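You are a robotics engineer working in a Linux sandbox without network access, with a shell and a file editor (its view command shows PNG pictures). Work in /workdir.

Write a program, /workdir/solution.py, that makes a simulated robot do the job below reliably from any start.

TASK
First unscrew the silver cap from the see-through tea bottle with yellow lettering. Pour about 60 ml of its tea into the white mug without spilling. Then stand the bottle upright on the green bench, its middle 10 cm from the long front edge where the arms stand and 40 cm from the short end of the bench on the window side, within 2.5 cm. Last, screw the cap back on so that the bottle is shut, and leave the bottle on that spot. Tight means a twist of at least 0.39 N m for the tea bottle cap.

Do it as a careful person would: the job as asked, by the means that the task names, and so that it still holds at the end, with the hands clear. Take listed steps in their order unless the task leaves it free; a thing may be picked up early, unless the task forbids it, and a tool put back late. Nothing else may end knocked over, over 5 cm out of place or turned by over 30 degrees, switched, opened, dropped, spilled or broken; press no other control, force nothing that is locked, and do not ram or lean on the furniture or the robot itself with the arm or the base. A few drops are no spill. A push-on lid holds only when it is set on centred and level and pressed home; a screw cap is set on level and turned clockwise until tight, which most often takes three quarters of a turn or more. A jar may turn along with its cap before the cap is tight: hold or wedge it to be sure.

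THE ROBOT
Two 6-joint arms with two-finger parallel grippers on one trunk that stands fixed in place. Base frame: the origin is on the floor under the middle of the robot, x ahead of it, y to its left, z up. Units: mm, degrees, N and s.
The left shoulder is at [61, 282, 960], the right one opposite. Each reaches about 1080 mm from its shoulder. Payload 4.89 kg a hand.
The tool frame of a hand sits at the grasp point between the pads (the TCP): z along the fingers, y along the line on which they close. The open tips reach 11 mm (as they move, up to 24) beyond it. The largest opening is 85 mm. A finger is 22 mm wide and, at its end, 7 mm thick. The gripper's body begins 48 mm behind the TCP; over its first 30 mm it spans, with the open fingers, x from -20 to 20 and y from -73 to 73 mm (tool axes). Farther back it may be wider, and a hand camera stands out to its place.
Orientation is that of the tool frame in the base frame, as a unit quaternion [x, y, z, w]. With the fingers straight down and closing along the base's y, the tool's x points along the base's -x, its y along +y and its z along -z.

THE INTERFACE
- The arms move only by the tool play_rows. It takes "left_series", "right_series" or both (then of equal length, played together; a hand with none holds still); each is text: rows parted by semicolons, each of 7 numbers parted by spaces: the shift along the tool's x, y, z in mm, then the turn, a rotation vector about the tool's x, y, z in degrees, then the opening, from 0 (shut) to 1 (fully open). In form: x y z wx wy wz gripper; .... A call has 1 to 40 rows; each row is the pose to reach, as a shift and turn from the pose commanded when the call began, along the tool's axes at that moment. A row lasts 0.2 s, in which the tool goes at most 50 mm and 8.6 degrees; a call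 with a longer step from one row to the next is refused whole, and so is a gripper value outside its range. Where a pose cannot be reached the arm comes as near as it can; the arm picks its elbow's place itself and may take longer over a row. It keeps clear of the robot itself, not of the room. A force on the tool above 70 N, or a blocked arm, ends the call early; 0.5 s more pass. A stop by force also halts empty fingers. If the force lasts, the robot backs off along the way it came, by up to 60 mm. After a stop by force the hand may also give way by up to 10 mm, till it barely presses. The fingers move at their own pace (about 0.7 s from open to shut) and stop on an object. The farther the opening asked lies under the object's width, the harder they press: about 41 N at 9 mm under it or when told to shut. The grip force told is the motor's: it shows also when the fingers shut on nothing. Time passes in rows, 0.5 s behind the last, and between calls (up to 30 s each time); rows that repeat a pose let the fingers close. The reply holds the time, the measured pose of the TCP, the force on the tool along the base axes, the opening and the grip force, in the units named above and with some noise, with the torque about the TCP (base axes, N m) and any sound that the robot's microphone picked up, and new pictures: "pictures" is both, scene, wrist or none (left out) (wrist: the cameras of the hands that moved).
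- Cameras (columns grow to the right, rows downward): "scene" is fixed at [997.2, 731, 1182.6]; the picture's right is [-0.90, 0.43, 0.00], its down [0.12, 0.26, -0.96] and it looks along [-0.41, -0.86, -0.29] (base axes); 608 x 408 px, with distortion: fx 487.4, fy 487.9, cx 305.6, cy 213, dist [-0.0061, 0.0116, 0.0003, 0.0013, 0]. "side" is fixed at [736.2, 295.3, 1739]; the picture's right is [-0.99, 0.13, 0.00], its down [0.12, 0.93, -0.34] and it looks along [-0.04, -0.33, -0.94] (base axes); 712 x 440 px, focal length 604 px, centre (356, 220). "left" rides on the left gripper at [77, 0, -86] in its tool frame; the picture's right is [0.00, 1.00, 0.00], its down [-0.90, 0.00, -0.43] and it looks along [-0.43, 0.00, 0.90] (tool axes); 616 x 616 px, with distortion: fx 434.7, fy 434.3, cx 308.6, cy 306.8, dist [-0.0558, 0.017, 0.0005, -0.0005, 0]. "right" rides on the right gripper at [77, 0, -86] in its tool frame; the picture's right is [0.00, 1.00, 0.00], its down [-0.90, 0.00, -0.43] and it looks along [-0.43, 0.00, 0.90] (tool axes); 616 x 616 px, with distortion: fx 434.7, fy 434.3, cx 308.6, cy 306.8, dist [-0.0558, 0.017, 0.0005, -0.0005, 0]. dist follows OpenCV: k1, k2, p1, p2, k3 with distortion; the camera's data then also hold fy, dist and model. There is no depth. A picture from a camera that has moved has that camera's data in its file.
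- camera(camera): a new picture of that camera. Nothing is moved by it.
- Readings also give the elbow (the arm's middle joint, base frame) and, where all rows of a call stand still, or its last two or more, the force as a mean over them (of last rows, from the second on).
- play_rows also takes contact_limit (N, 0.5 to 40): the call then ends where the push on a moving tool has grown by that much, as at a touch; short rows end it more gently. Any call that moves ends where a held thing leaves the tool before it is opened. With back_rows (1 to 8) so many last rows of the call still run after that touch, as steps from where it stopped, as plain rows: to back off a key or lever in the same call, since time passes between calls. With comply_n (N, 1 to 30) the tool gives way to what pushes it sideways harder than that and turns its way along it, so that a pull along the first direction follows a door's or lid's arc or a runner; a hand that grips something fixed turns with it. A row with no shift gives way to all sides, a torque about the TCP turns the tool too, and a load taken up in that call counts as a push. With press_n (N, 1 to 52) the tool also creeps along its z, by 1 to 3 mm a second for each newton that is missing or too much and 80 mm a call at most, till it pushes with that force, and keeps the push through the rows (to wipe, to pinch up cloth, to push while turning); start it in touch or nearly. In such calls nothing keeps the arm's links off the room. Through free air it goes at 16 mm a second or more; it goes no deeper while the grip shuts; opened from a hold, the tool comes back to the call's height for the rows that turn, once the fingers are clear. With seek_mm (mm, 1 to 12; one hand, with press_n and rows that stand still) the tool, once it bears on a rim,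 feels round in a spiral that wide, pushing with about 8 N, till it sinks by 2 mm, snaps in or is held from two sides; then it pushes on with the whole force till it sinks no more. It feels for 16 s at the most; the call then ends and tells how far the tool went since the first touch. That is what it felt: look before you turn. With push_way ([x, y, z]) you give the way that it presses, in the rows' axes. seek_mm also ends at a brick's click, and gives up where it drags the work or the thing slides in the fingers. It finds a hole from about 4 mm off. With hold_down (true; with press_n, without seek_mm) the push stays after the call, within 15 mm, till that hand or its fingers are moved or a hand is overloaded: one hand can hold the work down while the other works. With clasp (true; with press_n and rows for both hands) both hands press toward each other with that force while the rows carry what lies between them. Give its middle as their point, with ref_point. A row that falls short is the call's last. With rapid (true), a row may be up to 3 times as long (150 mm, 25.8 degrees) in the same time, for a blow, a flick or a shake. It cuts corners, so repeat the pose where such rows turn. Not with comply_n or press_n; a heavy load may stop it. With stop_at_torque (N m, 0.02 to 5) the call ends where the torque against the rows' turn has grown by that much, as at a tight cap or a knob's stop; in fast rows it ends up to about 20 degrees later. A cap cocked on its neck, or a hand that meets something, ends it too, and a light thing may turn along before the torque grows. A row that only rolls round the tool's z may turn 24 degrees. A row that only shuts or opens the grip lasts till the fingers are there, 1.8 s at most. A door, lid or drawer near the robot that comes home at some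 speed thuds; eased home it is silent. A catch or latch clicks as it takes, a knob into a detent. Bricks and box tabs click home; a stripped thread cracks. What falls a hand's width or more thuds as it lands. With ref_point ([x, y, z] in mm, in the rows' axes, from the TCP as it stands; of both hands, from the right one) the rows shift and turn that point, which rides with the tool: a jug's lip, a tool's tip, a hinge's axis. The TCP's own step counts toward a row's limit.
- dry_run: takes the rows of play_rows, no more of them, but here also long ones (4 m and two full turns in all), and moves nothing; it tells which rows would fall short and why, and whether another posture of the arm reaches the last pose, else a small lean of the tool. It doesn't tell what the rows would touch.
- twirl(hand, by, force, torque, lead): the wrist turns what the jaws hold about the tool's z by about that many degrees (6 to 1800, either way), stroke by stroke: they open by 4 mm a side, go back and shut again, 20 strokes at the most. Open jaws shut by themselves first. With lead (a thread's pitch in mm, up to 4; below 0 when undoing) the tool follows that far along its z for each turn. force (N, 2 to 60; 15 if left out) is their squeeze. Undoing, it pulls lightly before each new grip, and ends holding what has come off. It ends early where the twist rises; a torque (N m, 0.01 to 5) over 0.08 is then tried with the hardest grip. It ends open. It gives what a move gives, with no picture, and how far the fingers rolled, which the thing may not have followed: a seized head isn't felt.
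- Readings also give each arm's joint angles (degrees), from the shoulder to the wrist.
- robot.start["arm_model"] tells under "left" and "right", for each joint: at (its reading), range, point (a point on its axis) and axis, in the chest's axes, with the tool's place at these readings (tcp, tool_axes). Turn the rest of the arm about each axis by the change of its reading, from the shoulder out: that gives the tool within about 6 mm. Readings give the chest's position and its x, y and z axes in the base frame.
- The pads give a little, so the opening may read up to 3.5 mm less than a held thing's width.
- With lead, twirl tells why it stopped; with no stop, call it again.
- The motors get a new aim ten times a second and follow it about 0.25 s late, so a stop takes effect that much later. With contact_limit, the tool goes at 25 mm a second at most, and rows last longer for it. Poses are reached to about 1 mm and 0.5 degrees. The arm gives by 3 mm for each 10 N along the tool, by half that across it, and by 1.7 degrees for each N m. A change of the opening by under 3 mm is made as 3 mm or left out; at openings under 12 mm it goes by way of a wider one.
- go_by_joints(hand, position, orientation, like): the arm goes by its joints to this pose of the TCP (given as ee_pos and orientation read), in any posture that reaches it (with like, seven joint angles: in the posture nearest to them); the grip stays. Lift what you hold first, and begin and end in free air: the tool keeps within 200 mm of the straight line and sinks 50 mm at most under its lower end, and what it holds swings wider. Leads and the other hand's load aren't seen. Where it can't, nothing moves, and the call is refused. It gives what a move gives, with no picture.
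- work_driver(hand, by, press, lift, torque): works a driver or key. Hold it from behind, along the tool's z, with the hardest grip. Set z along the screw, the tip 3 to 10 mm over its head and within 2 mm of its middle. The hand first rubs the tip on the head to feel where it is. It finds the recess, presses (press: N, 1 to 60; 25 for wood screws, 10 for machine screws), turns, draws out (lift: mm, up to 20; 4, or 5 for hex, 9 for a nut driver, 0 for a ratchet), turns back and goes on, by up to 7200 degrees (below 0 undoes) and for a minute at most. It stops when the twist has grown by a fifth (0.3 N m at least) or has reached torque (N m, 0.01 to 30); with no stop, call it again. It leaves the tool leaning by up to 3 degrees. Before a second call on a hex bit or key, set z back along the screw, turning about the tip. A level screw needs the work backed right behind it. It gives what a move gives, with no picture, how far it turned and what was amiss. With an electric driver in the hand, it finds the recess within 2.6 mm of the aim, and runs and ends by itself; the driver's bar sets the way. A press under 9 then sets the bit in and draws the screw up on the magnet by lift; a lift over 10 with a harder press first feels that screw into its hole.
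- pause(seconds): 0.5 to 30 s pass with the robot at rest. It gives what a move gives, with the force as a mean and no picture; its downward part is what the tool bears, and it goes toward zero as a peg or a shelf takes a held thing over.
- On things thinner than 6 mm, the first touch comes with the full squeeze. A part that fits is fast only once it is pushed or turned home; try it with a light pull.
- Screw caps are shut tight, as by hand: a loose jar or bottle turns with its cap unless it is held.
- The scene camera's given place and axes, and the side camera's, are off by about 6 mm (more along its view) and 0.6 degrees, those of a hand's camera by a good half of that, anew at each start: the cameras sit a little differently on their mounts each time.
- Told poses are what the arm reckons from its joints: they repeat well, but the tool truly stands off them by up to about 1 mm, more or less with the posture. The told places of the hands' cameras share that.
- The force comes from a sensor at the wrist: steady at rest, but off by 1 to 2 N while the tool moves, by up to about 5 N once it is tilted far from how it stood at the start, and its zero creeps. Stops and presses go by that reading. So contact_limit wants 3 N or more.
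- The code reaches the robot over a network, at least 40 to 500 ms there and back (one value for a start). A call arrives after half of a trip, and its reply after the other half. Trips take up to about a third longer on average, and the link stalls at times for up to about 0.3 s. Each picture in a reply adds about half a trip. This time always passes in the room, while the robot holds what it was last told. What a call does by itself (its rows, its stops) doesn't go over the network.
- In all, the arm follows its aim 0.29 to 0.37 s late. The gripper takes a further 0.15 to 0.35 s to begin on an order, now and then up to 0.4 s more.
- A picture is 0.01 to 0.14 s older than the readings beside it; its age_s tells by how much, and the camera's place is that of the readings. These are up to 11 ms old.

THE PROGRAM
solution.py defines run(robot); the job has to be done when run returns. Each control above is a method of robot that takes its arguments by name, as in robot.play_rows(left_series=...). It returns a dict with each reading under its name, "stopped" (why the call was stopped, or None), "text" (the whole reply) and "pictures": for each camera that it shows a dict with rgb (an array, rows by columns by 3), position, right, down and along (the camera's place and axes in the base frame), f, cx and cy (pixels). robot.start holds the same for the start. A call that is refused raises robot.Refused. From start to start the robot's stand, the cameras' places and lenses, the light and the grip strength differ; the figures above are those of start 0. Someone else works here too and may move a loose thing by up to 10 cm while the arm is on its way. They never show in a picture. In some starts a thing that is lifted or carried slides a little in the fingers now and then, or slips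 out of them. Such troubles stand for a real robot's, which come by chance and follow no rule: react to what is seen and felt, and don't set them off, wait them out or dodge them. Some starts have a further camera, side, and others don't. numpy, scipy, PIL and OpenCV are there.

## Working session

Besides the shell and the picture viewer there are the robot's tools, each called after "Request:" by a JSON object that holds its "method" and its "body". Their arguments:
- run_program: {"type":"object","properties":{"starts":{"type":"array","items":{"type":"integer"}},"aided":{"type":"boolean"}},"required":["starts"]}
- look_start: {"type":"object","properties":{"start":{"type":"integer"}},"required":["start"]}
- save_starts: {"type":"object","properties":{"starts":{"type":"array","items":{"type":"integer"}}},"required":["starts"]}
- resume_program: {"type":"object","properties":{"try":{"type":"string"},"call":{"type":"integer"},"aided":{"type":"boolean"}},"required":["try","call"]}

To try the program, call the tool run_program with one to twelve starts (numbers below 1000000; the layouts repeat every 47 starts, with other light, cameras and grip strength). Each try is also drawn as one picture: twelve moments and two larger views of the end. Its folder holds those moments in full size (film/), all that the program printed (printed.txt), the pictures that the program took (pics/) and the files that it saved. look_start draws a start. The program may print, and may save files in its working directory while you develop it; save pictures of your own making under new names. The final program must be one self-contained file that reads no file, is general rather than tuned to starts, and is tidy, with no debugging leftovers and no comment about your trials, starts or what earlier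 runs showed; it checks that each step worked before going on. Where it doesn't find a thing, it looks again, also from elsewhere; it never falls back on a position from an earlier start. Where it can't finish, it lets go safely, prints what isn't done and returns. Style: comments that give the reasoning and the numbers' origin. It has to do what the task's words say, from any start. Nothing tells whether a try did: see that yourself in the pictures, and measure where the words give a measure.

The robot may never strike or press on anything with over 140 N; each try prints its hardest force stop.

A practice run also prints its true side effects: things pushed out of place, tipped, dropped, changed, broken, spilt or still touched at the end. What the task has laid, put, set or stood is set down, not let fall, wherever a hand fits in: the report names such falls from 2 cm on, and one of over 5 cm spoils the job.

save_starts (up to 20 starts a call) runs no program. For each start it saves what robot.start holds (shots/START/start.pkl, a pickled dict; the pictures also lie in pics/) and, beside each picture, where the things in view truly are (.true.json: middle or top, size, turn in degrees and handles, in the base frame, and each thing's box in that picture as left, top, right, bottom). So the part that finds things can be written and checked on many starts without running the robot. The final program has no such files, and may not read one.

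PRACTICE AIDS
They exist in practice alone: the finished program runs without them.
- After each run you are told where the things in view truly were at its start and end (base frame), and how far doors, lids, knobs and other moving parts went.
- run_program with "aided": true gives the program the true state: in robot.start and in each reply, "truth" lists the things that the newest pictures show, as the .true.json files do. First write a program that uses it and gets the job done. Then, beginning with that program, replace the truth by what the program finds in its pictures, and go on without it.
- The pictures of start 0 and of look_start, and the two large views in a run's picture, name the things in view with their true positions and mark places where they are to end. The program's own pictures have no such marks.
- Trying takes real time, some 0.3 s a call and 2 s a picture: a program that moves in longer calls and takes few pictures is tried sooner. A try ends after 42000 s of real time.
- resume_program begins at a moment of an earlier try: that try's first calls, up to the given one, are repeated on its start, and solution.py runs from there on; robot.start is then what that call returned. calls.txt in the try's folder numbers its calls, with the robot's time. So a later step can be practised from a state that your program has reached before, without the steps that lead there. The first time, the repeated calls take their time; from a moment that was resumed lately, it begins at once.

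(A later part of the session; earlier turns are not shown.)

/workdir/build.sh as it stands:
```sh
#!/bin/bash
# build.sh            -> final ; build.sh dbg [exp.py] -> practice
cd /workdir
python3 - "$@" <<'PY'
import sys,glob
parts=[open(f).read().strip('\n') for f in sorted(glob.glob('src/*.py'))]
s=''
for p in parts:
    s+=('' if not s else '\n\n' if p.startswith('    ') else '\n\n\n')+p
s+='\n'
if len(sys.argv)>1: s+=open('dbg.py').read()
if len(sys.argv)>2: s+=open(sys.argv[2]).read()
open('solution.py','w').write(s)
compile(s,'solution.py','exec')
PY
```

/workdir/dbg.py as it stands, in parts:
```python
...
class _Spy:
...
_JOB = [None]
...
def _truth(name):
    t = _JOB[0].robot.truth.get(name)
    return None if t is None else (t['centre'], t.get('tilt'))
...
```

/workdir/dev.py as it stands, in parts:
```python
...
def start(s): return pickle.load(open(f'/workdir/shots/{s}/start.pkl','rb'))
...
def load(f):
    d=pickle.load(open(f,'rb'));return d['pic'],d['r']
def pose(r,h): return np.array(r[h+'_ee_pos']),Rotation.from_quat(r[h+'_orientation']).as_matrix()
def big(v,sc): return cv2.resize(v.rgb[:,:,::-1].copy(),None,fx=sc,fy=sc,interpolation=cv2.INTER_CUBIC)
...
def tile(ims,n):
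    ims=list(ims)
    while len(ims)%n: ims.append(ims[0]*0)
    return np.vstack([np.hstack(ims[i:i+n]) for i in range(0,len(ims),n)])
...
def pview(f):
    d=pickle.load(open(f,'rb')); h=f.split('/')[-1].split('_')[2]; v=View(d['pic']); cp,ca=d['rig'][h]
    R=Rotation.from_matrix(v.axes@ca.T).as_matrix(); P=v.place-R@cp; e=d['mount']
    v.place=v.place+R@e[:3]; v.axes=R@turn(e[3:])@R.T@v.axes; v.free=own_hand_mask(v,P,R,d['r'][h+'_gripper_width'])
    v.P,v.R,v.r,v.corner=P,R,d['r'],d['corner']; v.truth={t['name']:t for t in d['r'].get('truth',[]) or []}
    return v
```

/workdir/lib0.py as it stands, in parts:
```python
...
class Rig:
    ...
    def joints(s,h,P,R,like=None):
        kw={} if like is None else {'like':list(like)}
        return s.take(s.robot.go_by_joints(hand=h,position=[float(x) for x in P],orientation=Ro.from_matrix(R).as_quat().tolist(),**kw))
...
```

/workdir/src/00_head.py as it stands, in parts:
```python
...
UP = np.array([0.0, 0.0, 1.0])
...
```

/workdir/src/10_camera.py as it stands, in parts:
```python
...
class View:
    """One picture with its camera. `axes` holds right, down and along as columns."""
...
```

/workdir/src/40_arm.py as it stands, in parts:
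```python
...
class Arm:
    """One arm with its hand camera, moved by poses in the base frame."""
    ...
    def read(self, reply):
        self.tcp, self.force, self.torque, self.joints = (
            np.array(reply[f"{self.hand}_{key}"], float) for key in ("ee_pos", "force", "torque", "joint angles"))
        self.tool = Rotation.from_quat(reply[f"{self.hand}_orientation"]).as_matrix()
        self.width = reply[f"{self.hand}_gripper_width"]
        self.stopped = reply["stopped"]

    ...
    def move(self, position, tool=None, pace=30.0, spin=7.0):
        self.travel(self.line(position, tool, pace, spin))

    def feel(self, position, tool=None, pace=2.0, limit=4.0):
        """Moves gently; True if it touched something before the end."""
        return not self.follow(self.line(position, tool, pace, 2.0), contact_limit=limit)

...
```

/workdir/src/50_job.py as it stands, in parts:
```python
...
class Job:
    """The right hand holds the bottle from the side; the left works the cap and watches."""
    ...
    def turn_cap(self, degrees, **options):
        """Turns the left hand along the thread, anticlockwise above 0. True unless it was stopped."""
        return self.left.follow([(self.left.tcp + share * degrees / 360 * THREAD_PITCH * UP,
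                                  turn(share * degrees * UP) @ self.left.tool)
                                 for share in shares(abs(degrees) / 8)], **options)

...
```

```bash
cd /workdir; cat runs/015_start1/printed.txt; ls runs/015_start1 runs/015_start1/film; cat dev.py
```

```text
> find_bench 0.0
[ 600.43 -348.72  760.36] 0.15000000000028635
> get_ready 3.2
> seek_bottle 11.4
   p_05_right_seek_bottle 13.6 SHUT_BOTTLE [691.98 -18.97 753.93] q 0.82 ([690.0, -20.0, 850.0], 0)
   p_06_right_run 13.6 MUG [ 836.45 -149.88  760.03] q 0.82 ([840.0, -168.0, 807.0], 0)
> grip_bottle 13.6
   p_07_right_grip_bottle 16.3 SHUT_BOTTLE [691.31 -18.79 755.72] q 0.77 ([690.0, -20.0, 850.0], 0)
   p_08_right_grip_bottle 17.8 SHUT_BOTTLE [689.35 -18.73 759.02] q 0.87 ([690.0, -20.0, 850.0], 0)
   TEA 112.59468070465829
   p_09_right_grip_bottle 19.9 SHUT_BOTTLE [688.66 -19.3  759.01] q 0.83 ([690.0, -20.0, 850.0], 0)
   p_10_right_grip_bottle 22.0 SHUT_BOTTLE [688.49 -19.14 759.56] q 0.86 ([690.0, -20.0, 850.0], 0)
   p_11_right_grip_bottle 23.9 SHUT_BOTTLE [687.97 -19.34 759.55] q 0.80 ([690.0, -20.0, 850.0], 0)
      right 29.4 [689.5 -19.9 841.7] F [-2.7 -5.5  3.4] T [-0.17  0.39  0.7 ] w 82.1 q [  25.6   43.     0.   104.1   57.2 -100.7   -0.2]
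> unscrew 29.4
   p_13_left_grip_cap 36.2 CAP [686.17 -21.19 923.32] q 1.00 ([690.0, -20.0, 933.0], 0)
   p_14_left_grip_cap 37.9 CAP [686.37 -21.16 923.61] q 0.99 ([690.0, -20.0, 933.0], 0)
      left 46.1 [689.2 -20.9 942.6] F [ 0.6 -1.3 -0.2] T [ 0.07 -0.05 -0.09] w 77.7 q [ 25.   40.7   0.   63.8 104.4  90.2 -81.3]
      left 48.9 [689.9 -20.  943.8] F [ 3.5 -1.7  1.1] T [ 0.   -0.21 -0.08] w 77.7 q [ 24.9  40.6   0.   63.7 104.3  90.1  -1.2]
      left 51.7 [689.5 -19.7 944.7] F [3.  0.5 1.3] T [ 0.06 -0.24 -0.09] w 77.7 q [ 24.9  40.6   0.   63.6 104.1  90.1  78.6]
      left 54.5 [689.  -19.6 945.1] F [ 0.4 -0.4 -0.4] T [ 0.19  0.01 -0.02] w 77.7 q [ 24.9  40.6   0.   63.5 103.9  89.9 158.7]
      left 59.3 [ 689.   -19.8 1005.3] F [-0.3 -0.5 -0.5] T [ 0.08 -0.05 -0.02] w 77.7 q [ 24.9  38.9   0.   57.4  96.1  89.8 158.7]
> park_cap 59.3
   stop 73.7 play_rows stopped in row 13 (left hand): the force on the tool changed by as much as was asked; the commanded pose now l
[804.25 136.85 759.55] [78.08]
      left 78.4 [ 803.6  137.  1019.2] F [-0.2 -0.3 -0.5] T [ 0.03 -0.05 -0.01] w 85.1 q [  11.1   43.3    0.    47.9   91.4   90.  -115.4]
> pour 78.4
   p_15_left_pour 90.4 MUG [ 839.95 -151.91  760.03] q 0.91 ([840.0, -168.0, 807.0], 0)
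   p_15_left_pour 90.4 held OPEN_BOTTLE mid [ 9.87  0.45 -1.17] axis [89.12  0.32  0.82] q 0.71 (array([ 8.4 ,  0.05, -0.27]), 0)
   p_16_left_pour 96.4 held OPEN_BOTTLE mid [-19.01   0.35  17.25] axis [ 73.38  -0.04 -16.62] q 0.55 (array([ 7.92, -0.27,  0.08]), 45)
   p_17_left_pour 101.2 MUG [ 840.09 -151.33  760.23] q 0.90 ([840.0, -168.0, 807.0], 0)
   p_17_left_pour 101.2 held OPEN_BOTTLE mid [11.96 -0.36  1.18] axis [88.92  0.29 -1.04] q 0.77 (array([ 8.27, -0.52,  0.29]), 80)
   p_19_left_pour 128.4 MUG [ 840.29 -151.4   760.31] q 0.90 ([840.0, -168.0, 807.0], 0)
90.02354613606197
> stand_bottle 128.4
   p_20_left_stand_bottle 139.6 held OPEN_BOTTLE mid [10.72  0.52 -1.57] axis [89.45 -0.55 -0.01] q 0.78 (array([8.51, 0.36, 0.56]), 1)
   p_21_left_stand_bottle 141.9 held OPEN_BOTTLE mid [ 2.7   0.25 -0.64] axis [88.14 -0.6   1.76] q 0.76 (array([ 8.5 , -0.06,  0.39]), 0)
   stop 146.9 play_rows stopped in row 14 (right hand): the force on the tool changed by as much as was asked; the commanded pose now 
> grip_bottle 153.3
   p_22_right_grip_bottle 154.7 OPEN_BOTTLE [702.89  53.86 758.51] q 0.90 ([703.0, 53.0, 850.0], 0)
   p_23_right_grip_bottle 156.3 OPEN_BOTTLE [702.45  54.14 758.58] q 0.84 ([703.0, 53.0, 850.0], 0)
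   TEA 51.27079210658546
   p_24_right_grip_bottle 158.4 OPEN_BOTTLE [702.13  53.83 758.81] q 0.86 ([703.0, 53.0, 850.0], 0)
   p_25_right_grip_bottle 160.7 OPEN_BOTTLE [701.54  53.73 759.91] q 0.88 ([703.0, 53.0, 850.0], 0)
   p_26_right_grip_bottle 162.4 OPEN_BOTTLE [700.66  53.55 759.47] q 0.73 ([703.0, 53.0, 850.0], 0)
POURED 61.32388859807283
      right 167.8 [703.   52.3 840.9] F [-2.2 -4.9  3.7] T [-0.19  0.45  0.66] w 81.8 q [  31.7   48.     0.    92.8   51.1 -106.9   -0.3]
   p_29_left_grip_cap 189.5 CAP [802.68 134.84 758.76] q 0.98 ([805.0, 137.0, 769.0], 0)
   p_30_left_grip_cap 191.3 CAP [802.53 134.83 758.56] q 0.99 ([805.0, 137.0, 769.0], 0)
   p_31_left_grip_cap 193.0 CAP [802.26 134.88 759.14] q 0.99 ([805.0, 137.0, 769.0], 0)
True
      left 198.2 [803.9 136.3 776.5] F [-1.  -0.7  0.5] T [ 0.11 -0.11 -0.02] w 77.7 q [  11.2   53.8    0.    65.5  119.3   90.  -128.7]
      left 210.6 [ 703.3   52.3 1008.7] F [-0.7 -0.5 -0.6] T [ 0.09 -0.09 -0.01] w 77.7 q [ 19.5  34.5   0.   64.2  98.9  90.4 158.2]
   p_32_left_run 210.6 held CAP mid [0.41 0.13 9.05] axis [  0.08   0.04 -89.91] q 1.00 (array([ 4.17, -2.05,  8.35]), 1)
runs/015_start1:
calls.txt
film
film.png
p_01_left_calibrate.pkl
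p_02_right_calibrate.pkl
p_03_right_find_bench.pkl
p_04_right_find_bench.pkl
p_05_right_seek_bottle.pkl
p_06_right_run.pkl
p_07_right_grip_bottle.pkl
p_08_right_grip_bottle.pkl
p_09_right_grip_bottle.pkl
p_10_right_grip_bottle.pkl
p_11_right_grip_bottle.pkl
p_12_left_run.pkl
p_13_left_grip_cap.pkl
p_14_left_grip_cap.pkl
p_15_left_pour.pkl
p_16_left_pour.pkl
p_17_left_pour.pkl
p_18_left_pour.pkl
p_19_left_pour.pkl
p_20_left_stand_bottle.pkl
p_21_left_stand_bottle.pkl
p_22_right_grip_bottle.pkl
p_23_right_grip_bottle.pkl
p_24_right_grip_bottle.pkl
p_25_right_grip_bottle.pkl
p_26_right_grip_bottle.pkl
p_27_left_run.pkl
p_28_left_run.pkl
p_29_left_grip_cap.pkl
p_30_left_grip_cap.pkl
p_31_left_grip_cap.pkl
p_32_left_run.pkl
pics
printed.txt
solution.py

runs/015_start1/film:
00_0s.png
01_18s.png
02_29s.png
03_46s.png
04_65s.png
05_76s.png
06_96s.png
07_111s.png
08_137s.png
09_165s.png
10_188s.png
11_211s.png
import glob,pickle,json,sys
for _f in sorted(glob.glob('/workdir/src/[0-3]*.py')): exec(compile(open(_f).read(),_f,'exec'))
np.set_printoptions(precision=2,suppress=True,linewidth=200)
def start(s): return pickle.load(open(f'/workdir/shots/{s}/start.pkl','rb'))
def truth0(s):
    th={}
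    for f in glob.glob(f'/workdir/shots/{s}/pics/*.true.json'):
        for t in json.load(open(f))['things']: th.setdefault(t['name'],t)
    return th
def load(f):
    d=pickle.load(open(f,'rb'));return d['pic'],d['r']
def pose(r,h): return np.array(r[h+'_ee_pos']),Rotation.from_quat(r[h+'_orientation']).as_matrix()
def big(v,sc): return cv2.resize(v.rgb[:,:,::-1].copy(),None,fx=sc,fy=sc,interpolation=cv2.INTER_CUBIC)
def dots(im,uv,sc,col=(0,0,255)):
    for u,v in uv.reshape(-1,2): cv2.circle(im,(int(round((u+.5)*sc-.5)),int(round((v+.5)*sc-.5))),1,col,-1)
def tile(ims,n):
    ims=list(ims)
    while len(ims)%n: ims.append(ims[0]*0)
    return np.vstack([np.hstack(ims[i:i+n]) for i in range(0,len(ims),n)])
def hview(p,r,h,err):
    v=View(p);P,R=pose(r,h)
    v.place=v.place+R@err[:3]; v.axes=R@turn(err[3:])@R.T@v.axes
    v.free=own_hand_mask(v,P,R,r[h+'_gripper_width']); return v
def errs(s):
    st=start(s); return {h:mount_error(View(st['pictures'][h]),*pose(st,h))[0] for h in('left','right')}
def pview(f):
    d=pickle.load(open(f,'rb')); h=f.split('/')[-1].split('_')[2]; v=View(d['pic']); cp,ca=d['rig'][h]
    R=Rotation.from_matrix(v.axes@ca.T).as_matrix(); P=v.place-R@cp; e=d['mount']
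    v.place=v.place+R@e[:3]; v.axes=R@turn(e[3:])@R.T@v.axes; v.free=own_hand_mask(v,P,R,d['r'][h+'_gripper_width'])
    v.P,v.R,v.r,v.corner=P,R,d['r'],d['corner']; v.truth={t['name']:t for t in d['r'].get('truth',[]) or []}
    return v
```

View /workdir/runs/015_start1/film.png

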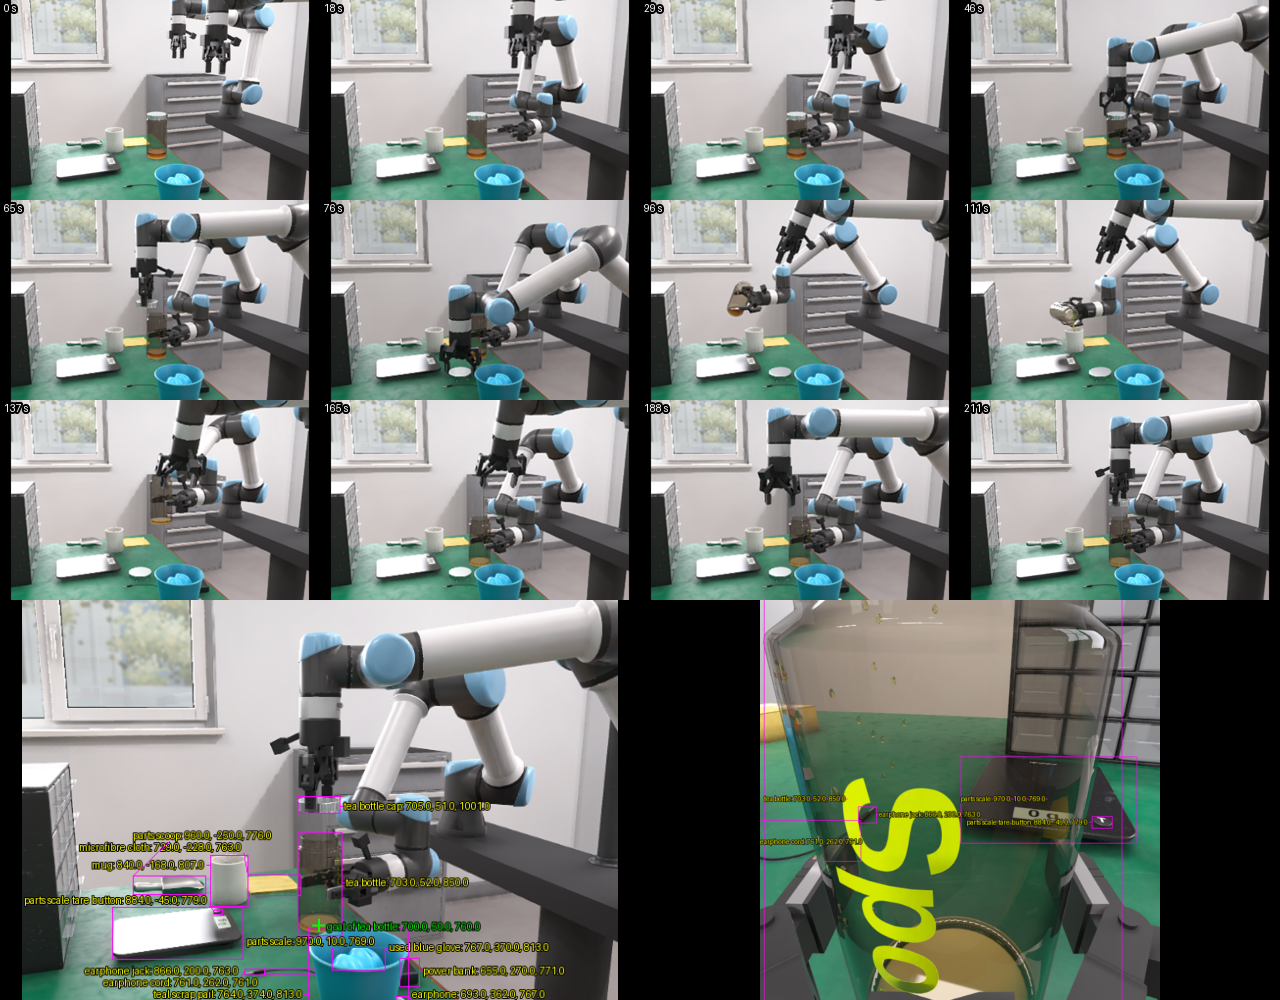

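```bash
cd /workdir; cat > t20.py <<'E'
from dev import *
fs=sorted(glob.glob('runs/015_start1/p_*.pkl'))
ims=[]
for n in (14,15,16,17,18,19,21,27,28,31,32,12):
    v=pview(fs[n-1]); ims.append(big(v,0.75))
cv2.imwrite('v/a.png',tile(ims,4))
E
python3 t20.py
```

```text
(no output)
```

View /workdir/v/a.png

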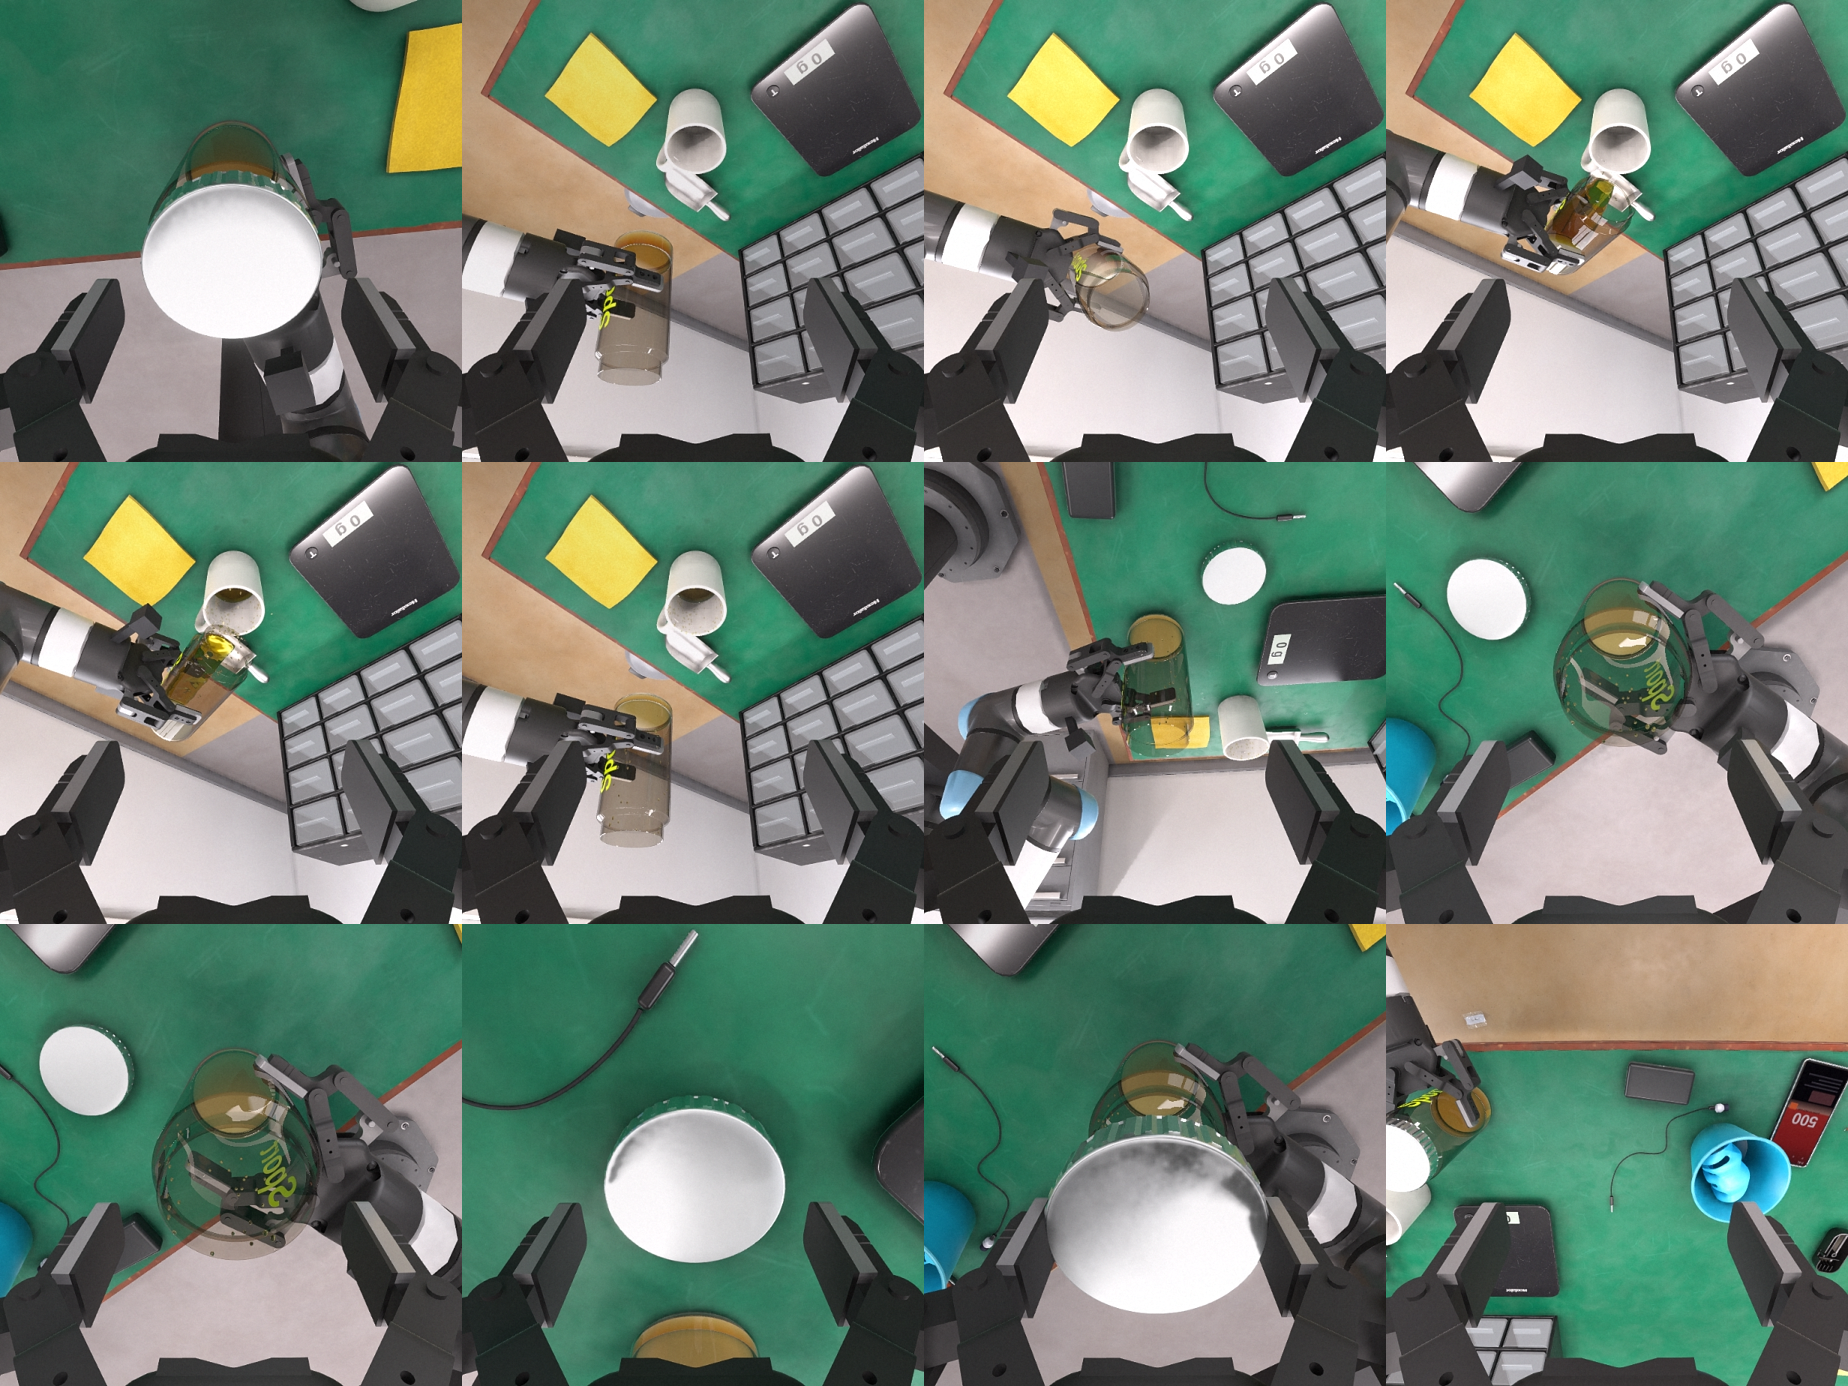

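```bash
cd /workdir; cat > t21.py <<'E'
from dev import *
fs=sorted(glob.glob('runs/015_start1/p_*left*.pkl'))
for f in fs:
    v=pview(f); P,R=pose(v.r,'left')
    print(f[16:], v.P, P, v.P-P, Rotation.from_matrix(v.R@R.T).as_rotvec(degrees=True), v.truth.get('tea bottle cap',{}).get('centre'))
print(pickle.load(open(fs[3],'rb'))['mount'])
E
python3 t21.py; sed -n 1,200p runs/015_start1/calls.txt | cut -c1-200 | sed -n 28,45p
```

```text
p_01_left_calibrate.pkl [ 537.31  158.96 1123.31] [ 537.3  159.  1123.3] [ 0.01 -0.04  0.01] [-0.02 -0.01 -0.01] [690.0, -20.0, 933.0]
p_12_left_run.pkl [ 621.72  211.97 1143.62] [ 621.9  212.4 1143.4] [-0.18 -0.43  0.22] [-0.01 -0.01 -0.01] [690.0, -20.0, 933.0]
p_13_left_grip_cap.pkl [ 687.56  -20.96 1010.89] [ 690.1  -20.  1010.7] [-2.54 -0.96  0.19] [-0.04  0.12 -0.11] [690.0, -20.0, 933.0]
p_14_left_grip_cap.pkl [686.54 -21.44 971.24] [688.9 -20.3 970.7] [-2.36 -1.14  0.54] [ 0.04  0.22 -0.03] [690.0, -20.0, 933.0]
p_15_left_pour.pkl [ 732.22  -49.34 1154.19] [ 732.7  -48.2 1153.8] [-0.48 -1.14  0.39] [-0.09  0.06  0.  ] None
p_16_left_pour.pkl [ 732.39  -49.26 1153.97] [ 732.6  -48.3 1153.7] [-0.21 -0.96  0.27] [-0.05 -0.06  0.05] None
p_17_left_pour.pkl [ 732.39  -49.26 1153.97] [ 732.6  -48.3 1153.7] [-0.21 -0.96  0.27] [-0.05 -0.06  0.05] None
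p_18_left_pour.pkl [ 732.39  -49.26 1154.07] [ 732.6  -48.3 1153.7] [-0.21 -0.96  0.37] [-0.05 -0.06  0.05] None
p_19_left_pour.pkl [ 732.39  -49.26 1154.07] [ 732.6  -48.3 1153.7] [-0.21 -0.96  0.37] [-0.05 -0.06  0.05] None
p_20_left_stand_bottle.pkl [ 716.25  251.01 1091.45] [ 717.3  252.7 1091. ] [-1.05 -1.69  0.45] [-0.15  0.05 -0.01] [805.0, 137.0, 769.0]
p_21_left_stand_bottle.pkl [ 716.25  251.01 1091.45] [ 717.3  252.7 1091. ] [-1.05 -1.69  0.45] [-0.15  0.05 -0.01] [805.0, 137.0, 769.0]
p_27_left_run.pkl [ 701.66   54.1  1008.77] [ 704.1   54.1 1008.6] [-2.44 -0.    0.17] [ 0.    0.2  -0.07] [805.0, 137.0, 769.0]
p_28_left_run.pkl [703.01  51.81 969.73] [705.5  51.7 969.4] [-2.49  0.11  0.33] [0.15 0.23 0.03] [805.0, 137.0, 769.0]
p_29_left_grip_cap.pkl [802.4  135.68 928.13] [804.2 137.5 927.7] [-1.8  -1.82  0.43] [-0.14  0.09  0.03] [805.0, 137.0, 769.0]
p_30_left_grip_cap.pkl [802.57 134.45 846.77] [804.6 136.1 846.7] [-2.03 -1.65  0.07] [-0.07  0.1  -0.08] [805.0, 137.0, 769.0]
p_31_left_grip_cap.pkl [802.81 135.37 806.78] [805.  137.  806.4] [-2.19 -1.63  0.38] [-0.06  0.13 -0.2 ] [805.0, 137.0, 769.0]
p_32_left_run.pkl [ 700.5    52.15 1009.35] [ 703.3   52.3 1008.7] [-2.8  -0.15  0.65] [0.07 0.26 0.02] [705.0, 51.0, 1001.0]
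[-1.56  0.17 -4.42 -0.06 -0.13  0.26]
28 37.9 s play_rows
29 38.0 s camera
30 40.7 s play_rows
31 43.3 s play_rows
32 46.1 s play_rows
33 48.9 s play_rows
34 51.7 s play_rows
35 54.5 s play_rows
36 57.3 s play_rows
37 59.3 s play_rows
38 64.5 s play_rows
39 67.9 s play_rows
40 70.4 s play_rows
41 73.7 s play_rows
42 75.8 s play_rows
43 78.4 s play_rows
44 80.2 s play_rows
45 82.8 s play_rows
```

```bash
cd /workdir; cat > t21.py <<'E'
from dev import *
for run in sorted(glob.glob('runs/01[0-9]*')):
  for h in ('left','right'):
    fs=sorted(glob.glob(f'{run}/p_*_{h}_*.pkl'))
    if len(fs)<4: continue
    A=[];b=[]
    for f in fs:
        d=pickle.load(open(f,'rb')); v=View(d['pic']); P,R=pose(d['r'],h)
        A.append(np.hstack([R,np.eye(3)])); b.append(v.place-P)
    A=np.vstack(A); b=np.concatenate(b)
    x=np.linalg.lstsq(A,b,rcond=1e-3)[0]
    print(run,h,len(fs),x,np.abs(b-A@x).reshape(-1,3).max(0))
for s in range(12):
    st=start(s)
    print(s,[ (View(st['pictures'][h]).place-pose(st,h)[0])@pose(st,h)[1] for h in('left','right')])
print([k for k in st['pictures']['left']]); print(st['text'][:1500])
E
python3 t21.py
```

```text
runs/014_start1 left 5 [ 83.78  -6.49 -54.02   5.82   5.88  31.9 ] [0.06 0.2  0.07]
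runs/014_start1 right 11 [ 78.16  -0.11 -87.36   0.6    0.5   -2.07] [0.47 0.21 0.21]
runs/015_start1 left 17 [ 76.85  -0.02 -86.38  -1.19  -0.68  -0.4 ] [0.24 0.31 0.35]
runs/015_start1 right 15 [ 78.47  -0.21 -87.79   0.88   0.63  -2.45] [0.64 0.62 0.35]
0 [array([ 75.93,  -1.  , -86.05]), array([ 77.3,  -0.6, -85.6])]
1 [array([ 77.9,  -0.4, -86. ]), array([ 77.8,   0.4, -85.3])]
2 [array([ 75.2,   0.1, -86. ]), array([ 76.5,  -0.9, -85.5])]
3 [array([ 78.1,   0.6, -86. ]), array([ 77.2,   0.9, -85.4])]
4 [array([ 75.9,  -0.9, -86.1]), array([ 76.93,  -0.78, -85.66])]
5 [array([ 75.37,   0.63, -85.95]), array([ 76.3,  -0.6, -85.4])]
6 [array([ 77.2,   1.3, -86.4]), array([ 76.7,   0.8, -85.4])]
7 [array([ 75.23,   0.58, -86.15]), array([ 76.1,  -0.4, -85.2])]
8 [array([ 76.7,  -1.2, -86.2]), array([ 77.1,  -0.2, -85.5])]
9 [array([ 77.6 ,   1.13, -86.3 ]), array([ 76.4,   0.8, -85.4])]
10 [array([ 77.4,  -1.1, -86.1]), array([ 77.33,   0.16, -85.35])]
11 [array([ 76.9,   1.7, -86.1]), array([ 76.3,   0.7, -85.3])]
['position', 'right', 'down', 'along', 'f', 'cx', 'cy', 'fy', 'dist', 'model', 'age_s', 'rgb']
time_s: 0.0
left_ee_pos: [563.7, 256.4, 1188.7]
left_orientation: [0.0, 1.0, 0.0, 0.0]
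left_force: [0.0, 0.0, 0.0]
left_torque: [0.0, 0.0, 0.0]
left_gripper_width: 85.3
left_gripper_force: 0.1
left_joint angles: [3.3, 3.1, 0.0, 80.1, 83.2, 90.0, 3.3]
left_elbow: [83.1, 412.2, 1384.1]
right_ee_pos: [581.5, -286.4, 1170.2]
right_orientation: [0.0, 1.0, 0.0, 0.0]
right_force: [0.0, 0.0, 0.0]
right_torque: [0.0, 0.0, 0.0]
right_gripper_width: 85.3
right_gripper_force: 0.1
right_joint angles: [0.0, 4.1, 0.0, 81.7, 85.9, 90.0, 0.0]
right_elbow: [89.9, -413.1, 1384.2]
chest position: [0.0, -0.1, 959.9]
chest axes: [[1.0, -0.0002, 0.0], [0.0002, 1.0, 0.0], [0.0, 0.0, 1.0]]
```

```bash
cd /workdir; tail -5 runs/015_start1/calls.txt; cat > x3.py <<'E'
def run(robot):
    robot=_Spy(robot)
    def mk(h):
        a=Arm.__new__(Arm); a.robot=robot; a.hand=h; a.opening=0; a.mount=np.zeros(6); a.read(robot.start); return a
    class J: pass
    j=Job.__new__(Job); j.robot=robot; j.left=L=mk('left'); j.right=R=mk('right'); _JOB[0]=j
    def sh(t=''):
        r=robot.pause(seconds=0.5); L.read(r); R.read(r)
        print(t, r['time_s'], 'L',L.tcp,'F',L.force,'T',L.torque,'w',L.width,'q6',L.joints[6],'| R F',R.force,'T',R.torque, _truth('tea bottle cap'))
    sh()
    c=R.tcp*[1,1,0]
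    L.move(c+965*UP,pace=10); sh()
    L.feel(c+935*UP,pace=1,limit=5); sh('touch')
    for i in range(40):
        ok=j.turn_cap(-16 if i<14 else -8, stop_at_torque=0.45); sh(i)
        if abs(L.torque[2])>0.7 or L.joints[6]<-168: break
    r=robot.play_rows(left_series='0 0 0 0 0 0 0',pictures='both'); print(r['text'][:1500]); sh()
E
./build.sh dbg x3.py
```

```text
98 198.2 s play_rows
99 201.4 s play_rows
100 206.8 s play_rows
101 210.6 s play_rows
102 210.7 s camera
```

Request:
{"method": "resume_program", "body": {"try": "015_start1", "call": 101, "aided": true}}

```text
start 1: the program ran to its end; ended at 282 s after 61 calls; force stops 0; side effects: bottle is still touched; bottle cap is still touched; picture: runs/016_start1/film.png
truly, at the start (base frame, mm): tea bottle middle [690.0, -20.0, 850.0], turned -90.0 degrees; mug middle [840.0, -168.0, 807.0], turned -90.0 degrees; right bench end top [730.0, 40.0, 760.0], turned -90.0 degrees; tea bottle cap middle [690.0, -20.0, 933.0], turned -90.0 degrees; power bank middle [655.0, 270.0, 771.0], turned -98.0 degrees; used blue glove middle [767.0, 370.0, 813.0]; earphone cord middle [761.0, 262.0, 761.0]; earphone middle [693.0, 362.0, 767.0], turned -85.0 degrees; teal scrap pail middle [764.0, 374.0, 813.0], turned -90.0 degrees
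truly, at the end (base frame, mm): tea bottle middle [703.0, 52.0, 850.0], turned -89.0 degrees; mug middle [840.0, -168.0, 807.0], turned -90.0 degrees; right bench end top [730.0, 40.0, 760.0], turned -90.0 degrees; tea bottle cap middle [704.0, 52.0, 945.0], turned -79.0 degrees; parts scale tare button middle [884.0, -45.0, 779.0], slid to -0.0 (shut 0.0, open 2.0); earphone jack middle [866.0, 200.0, 763.0], turned -90.0 degrees; earphone cord middle [761.0, 262.0, 761.0]; power bank middle [655.0, 270.0, 771.0], turned -98.0 degrees; parts scale middle [970.0, 10.0, 769.0], turned -90.0 degrees; microfibre cloth middle [729.0, -228.0, 763.0], its own corners [[670.0, -165.0, 765.0], [669.0, -281.0, 765.0], [784.0, -290.0, 763.0], [786.0, -173.0, 763.0]], 100% lying open; earphone middle [693.0, 362.0, 767.0], turned -85.0 degrees; used blue glove middle [767.0, 370.0, 813.0]; teal scrap pail middle [764.0, 374.0, 813.0], turned -90.0 degrees; parts scoop middle [960.0, -250.0, 776.0], turned 0.0 degrees
truly, parts that move: parts scale tare button slides from 0 (shut) to 2 (open) mm: -0 at the start, -0 to -0 on the way, -0 at the end; top left parts cabinet drawer slides from 0 (shut) to 125 (open) mm: 0 at the start, 0 to 0 on the way, 0 at the end; second left parts cabinet drawer slides from 0 (shut) to 125 (open) mm: 0 at the start, 0 to 0 on the way, 0 at the end; bottom left parts cabinet drawer slides from 0 (shut) to 125 (open) mm: 0 at the start, 0 to 0 on the way, 0 at the end; top right parts cabinet drawer slides from 0 (shut) to 125 (open) mm: 0 at the start, 0 to 0 on the way, 0 at the end; second right parts cabinet drawer slides from 0 (shut) to 125 (open) mm: 0 at the start, 0 to 0 on the way, 0 at the end; top third parts cabinet drawer slides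 from 0 (shut) to 125 (open) mm: 0 at the start, 0 to 0 on the way, 0 at the end; second third parts cabinet drawer slides from 0 (shut) to 125 (open) mm: 0 at the start, 0 to 0 on the way, 0 at the end
2.9] T [-0.27  0.38  0.67] ([704.0, 54.0, 946.0], 2)
18 262.3 L [703.1  51.8 953.7] F [-1.2 -1.7 -1.1] T [ 0.1  -0.04 -0.01] w 77.7 q6 -105.5 | R F [-1.4 -4.5  3.3] T [-0.23  0.45  0.74] ([704.0, 53.0, 946.0], 2)
19 264.5 L [703.3  52.3 953.7] F [-1.3 -3.2 -0.5] T [ 0.09 -0.03  0.01] w 77.7 q6 -113.4 | R F [-1.6 -3.4  3.4] T [-0.31  0.42  0.73] ([704.0, 54.0, 946.0], 2)
20 266.7 L [703.1  52.  953.5] F [-1.3 -1.2  0.2] T [ 0.07 -0.09  0.01] w 77.7 q6 -121.6 | R F [-2.1 -4.9  2.9] T [-0.19  0.35  0.69] ([704.0, 53.0, 946.0], 2)
21 269.1 L [702.8  52.3 953.3] F [-2.2 -1.4 -0.5] T [ 0.06 -0.15  0.  ] w 77.7 q6 -129.6 | R F [-1.3 -4.7  2.9] T [-0.2   0.37  0.7 ] ([704.0, 53.0, 946.0], 2)
22 271.2 L [702.4  51.8 953.4] F [-0.8 -1.5 -0.7] T [ 0.08  0.   -0.01] w 77.7 q6 -137.4 | R F [-2.  -4.8  3. ] T [-0.19  0.36  0.69] ([704.0, 53.0, 946.0], 2)
23 273.3 L [702.5  52.1 953.2] F [-1.1 -0.8 -0.6] T [ 0.03 -0.1  -0.01] w 77.7 q6 -145.3 | R F [-2.2 -5.   3.2] T [-0.17  0.34  0.7 ] ([704.0, 53.0, 946.0], 2)
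24 275.5 L [702.3  52.1 953. ] F [-1.4 -1.2 -0.5] T [ 0.16 -0.07 -0.02] w 77.7 q6 -153.4 | R F [-1.5 -5.5  3. ] T [-0.16  0.36  0.72] ([704.0, 53.0, 945.0], 2)
25 277.6 L [702.3  52.2 952.8] F [-1.2 -1.  -0.8] T [ 0.11 -0.1  -0.02] w 77.7 q6 -161.1 | R F [-1.6 -5.5  3.1] T [-0.17  0.33  0.72] ([704.0, 52.0, 945.0], 2)
26 279.7 L [702.3  52.3 952.6] F [-0.6 -0.5 -1.2] T [ 0.11 -0.03  0.  ] w 77.7 q6 -169.3 | R F [-2.  -5.4  3.2] T [-0.14  0.34  0.68] ([704.0, 52.0, 945.0], 2)
time_s: 280.7
left_ee_pos: [702.3, 52.3, 952.6]
left_orientation: [0.997, -0.078, -0.002, -0.01]
left_force: [-0.6, -0.4, -0.8]
left_mean force: [-0.85, -0.33, -0.99]
left_torque: [0.09, -0.03, -0.01]
left_gripper_width: 77.7
left_gripper_force: 39.1
left_joint angles: [19.7, 36.6, 0.0, 69.1, 105.2, 91.0, -169.3]
left_elbow: [296.0, 328.0, 1300.9]
right_ee_pos: [702.9, 52.2, 840.7]
right_orientation: [0.7, 0.092, 0.703, -0.09]
right_force: [-2.0, -5.8, 3.4]
right_mean force: [-1.96, -5.78, 3.14]
right_torque: [-0.15, 0.36, 0.71]
right_gripper_width: 81.8
right_gripper_force: 37.5
right_joint angles: [31.7, 48.1, 0.0, 92.9, 51.2, -106.9, -0.3]
right_elbow: [325.0, -247.9, 1244.1]
left joints allow a turn about the tool's z of: [0.0, -340.0]
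chest position: [-0.3, 0.0, 959.8]
chest axes: [[1.0, 0.0, 0.0], [0.0, 1.0, 0.0], [0.0, 0.0, 1.0]]
 282.0 L [702.3  52.3 952.6] F [-0.4 -0.4 -1.1] T [ 0.1  -0.01  0.  ] w 77.7 q6 -169.3 | R F [-2.  -5.9  3.2] T [-0.14  0.34  0.72] ([704.0, 52.0, 945.0], 2)
```

```bash
cd /workdir; cut -c1-200 runs/016_start1/printed.txt | head -30
```

```text
 211.7 L [ 703.    52.3 1008.5] F [-0.4 -0.5 -0.6] T [ 0.09 -0.06  0.  ] w 77.7 q6 158.7 | R F [-2.4 -5.5  3.2] T [-0.18  0.37  0.71] ([705.0, 51.0, 1001.0], 1)
 214.6 L [702.7  52.5 965.8] F [-0.6 -0.5  0. ] T [ 0.09 -0.09 -0.01] w 77.7 q6 158.7 | R F [-2.2 -5.2  3.2] T [-0.18  0.37  0.66] ([704.0, 52.0, 958.0], 1)
   stop 217.9 play_rows stopped in row 13 (left hand): the force on the tool changed by as much as was asked; the commanded pose now l
touch 219.1 L [702.7  52.2 957. ] F [-0.7 -0.5  0.3] T [ 0.11 -0.1  -0.01] w 77.7 q6 158.7 | R F [-2.7 -5.2  2.7] T [-0.16  0.28  0.65] ([704.0, 51.0, 949.0], 0)
0 221.4 L [702.3  52.2 957.1] F [-1.  -0.7 -0.3] T [ 0.11 -0.13 -0.01] w 77.7 q6 142.4 | R F [-2.2 -5.5  2.8] T [-0.18  0.31  0.72] ([703.0, 51.0, 949.0], 1)
1 223.7 L [702.3  52.4 957. ] F [-1.9 -0.6  2.4] T [0.13 0.02 0.02] w 77.7 q6 126.8 | R F [-1.8 -4.8  3.1] T [-0.22  0.38  0.66] ([703.0, 51.0, 949.0], 0)
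2 226.1 L [702.6  52.1 956.9] F [-1.3 -0.4  3.5] T [0.12 0.04 0.01] w 77.7 q6 110.6 | R F [-1.9 -5.1  3.4] T [-0.11  0.32  0.69] ([703.0, 51.0, 949.0], 0)
3 228.4 L [702.9  52.4 956.9] F [ 0.  -0.6  2.5] T [ 0.15  0.   -0.01] w 77.7 q6 94.5 | R F [-2.  -5.1  2.8] T [-0.15  0.27  0.69] ([703.0, 51.0, 949.0], 0)
4 230.7 L [702.7  52.1 957. ] F [-1.9 -0.2  3.2] T [0.19 0.02 0.01] w 77.7 q6 78.2 | R F [-2.  -5.5  3.2] T [-0.21  0.39  0.67] ([702.0, 51.0, 949.0], 0)
5 233.1 L [702.2  52.4 956.9] F [-1.7 -0.2  2.3] T [ 0.13 -0.05  0.01] w 77.7 q6 62.6 | R F [-2.1 -4.9  3.2] T [-0.22  0.37  0.64] ([701.0, 51.0, 949.0], 1)
6 235.4 L [702.7  52.5 956.8] F [-2.5 -0.5  4.2] T [ 0.23 -0.12  0.03] w 77.7 q6 46.6 | R F [-1.3 -4.8  3.5] T [-0.25  0.45  0.61] ([701.0, 52.0, 949.0], 1)
7 237.7 L [703.3  52.6 956.4] F [-1.8  0.5  3.2] T [ 0.12 -0.16  0.04] w 77.7 q6 30.4 | R F [-1.2 -5.8  3.3] T [-0.17  0.43  0.63] ([702.0, 52.0, 949.0], 1)
8 240.0 L [703.3  52.7 956.6] F [-0.9  1.   2.3] T [ 0.19 -0.23  0.03] w 77.7 q6 14.0 | R F [-1.8 -6.4  3.2] T [-0.13  0.36  0.63] ([702.0, 53.0, 949.0], 1)
9 242.4 L [703.7  52.6 955.6] F [-0.5  0.7  3.2] T [ 0.   -0.24  0.02] w 77.7 q6 -2.1 | R F [-2.2 -6.4  3.3] T [-0.18  0.37  0.69] ([702.0, 53.0, 948.0], 2)
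10 244.7 L [703.3  52.1 954.4] F [ 0.3 -1.  -0.5] T [ 0.08 -0.13  0.  ] w 77.7 q6 -18.0 | R F [-3.4 -5.1  3.3] T [-0.2   0.32  0.72] ([702.0, 53.0, 947.0], 2)
11 247.0 L [703.   51.9 954.4] F [ 0.2 -1.4 -0.7] T [ 0.07 -0.1   0.  ] w 77.7 q6 -33.9 | R F [-3.  -5.1  2.8] T [-0.21  0.28  0.74] ([702.0, 53.0, 947.0], 2)
12 249.3 L [703.4  51.7 954.3] F [-0.4 -1.  -0.8] T [ 0.08 -0.14  0.  ] w 77.7 q6 -49.7 | R F [-2.9 -5.3  3.4] T [-0.21  0.39  0.72] ([703.0, 53.0, 947.0], 2)
13 251.7 L [703.   51.7 954.2] F [ 0.1 -1.6 -0.7] T [ 0.04 -0.05 -0.01] w 77.7 q6 -65.8 | R F [-2.5 -4.5  3.4] T [-0.27  0.36  0.75] ([703.0, 54.0, 947.0], 2)
14 253.8 L [703.2  51.7 954.2] F [ 0.2 -1.2 -0.8] T [ 0.04 -0.07  0.02] w 77.7 q6 -73.5 | R F [-2.7 -4.9  3.3] T [-0.22  0.38  0.73] ([703.0, 53.0, 947.0], 2)
15 255.9 L [703.2  51.8 954.2] F [-1.  -2.2 -0.6] T [ 0.05 -0.06 -0.01] w 77.7 q6 -81.6 | R F [-1.7 -4.2  2.7] T [-0.25  0.34  0.72] ([703.0, 54.0, 947.0], 1)
16 258.1 L [703.2  51.4 954.1] F [-1.1 -1.8 -0.6] T [ 0.05 -0.12  0.  ] w 77.7 q6 -89.5 | R F [-2.2 -4.4  3.4] T [-0.25  0.41  0.72] ([704.0, 53.0, 946.0], 2)
17 260.2 L [703.5  52.1 954.1] F [-1.2 -2.8 -0.6] T [ 0.1  -0.07 -0.01] w 77.7 q6 -97.5 | R F [-2.1 -3.4  2.9] T [-0.27  0.38  0.67] ([704.0, 54.0, 946.0], 2)
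18 262.3 L [703.1  51.8 953.7] F [-1.2 -1.7 -1.1] T [ 0.1  -0.04 -0.01] w 77.7 q6 -105.5 | R F [-1.4 -4.5  3.3] T [-0.23  0.45  0.74] ([704.0, 53.0, 946.0], 2)
19 264.5 L [703.3  52.3 953.7] F [-1.3 -3.2 -0.5] T [ 0.09 -0.03  0.01] w 77.7 q6 -113.4 | R F [-1.6 -3.4  3.4] T [-0.31  0.42  0.73] ([704.0, 54.0, 946.0], 2)
20 266.7 L [703.1  52.  953.5] F [-1.3 -1.2  0.2] T [ 0.07 -0.09  0.01] w 77.7 q6 -121.6 | R F [-2.1 -4.9  2.9] T [-0.19  0.35  0.69] ([704.0, 53.0, 946.0], 2)
21 269.1 L [702.8  52.3 953.3] F [-2.2 -1.4 -0.5] T [ 0.06 -0.15  0.  ] w 77.7 q6 -129.6 | R F [-1.3 -4.7  2.9] T [-0.2   0.37  0.7 ] ([704.0, 53.0, 946.0], 2)
22 271.2 L [702.4  51.8 953.4] F [-0.8 -1.5 -0.7] T [ 0.08  0.   -0.01] w 77.7 q6 -137.4 | R F [-2.  -4.8  3. ] T [-0.19  0.36  0.69] ([704.0, 53.0, 946.0], 2)
23 273.3 L [702.5  52.1 953.2] F [-1.1 -0.8 -0.6] T [ 0.03 -0.1  -0.01] w 77.7 q6 -145.3 | R F [-2.2 -5.   3.2] T [-0.17  0.34  0.7 ] ([704.0, 53.0, 946.0], 2)
24 275.5 L [702.3  52.1 953. ] F [-1.4 -1.2 -0.5] T [ 0.16 -0.07 -0.02] w 77.7 q6 -153.4 | R F [-1.5 -5.5  3. ] T [-0.16  0.36  0.72] ([704.0, 53.0, 945.0], 2)
25 277.6 L [702.3  52.2 952.8] F [-1.2 -1.  -0.8] T [ 0.11 -0.1  -0.02] w 77.7 q6 -161.1 | R F [-1.6 -5.5  3.1] T [-0.17  0.33  0.72] ([704.0, 52.0, 945.0], 2)
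```

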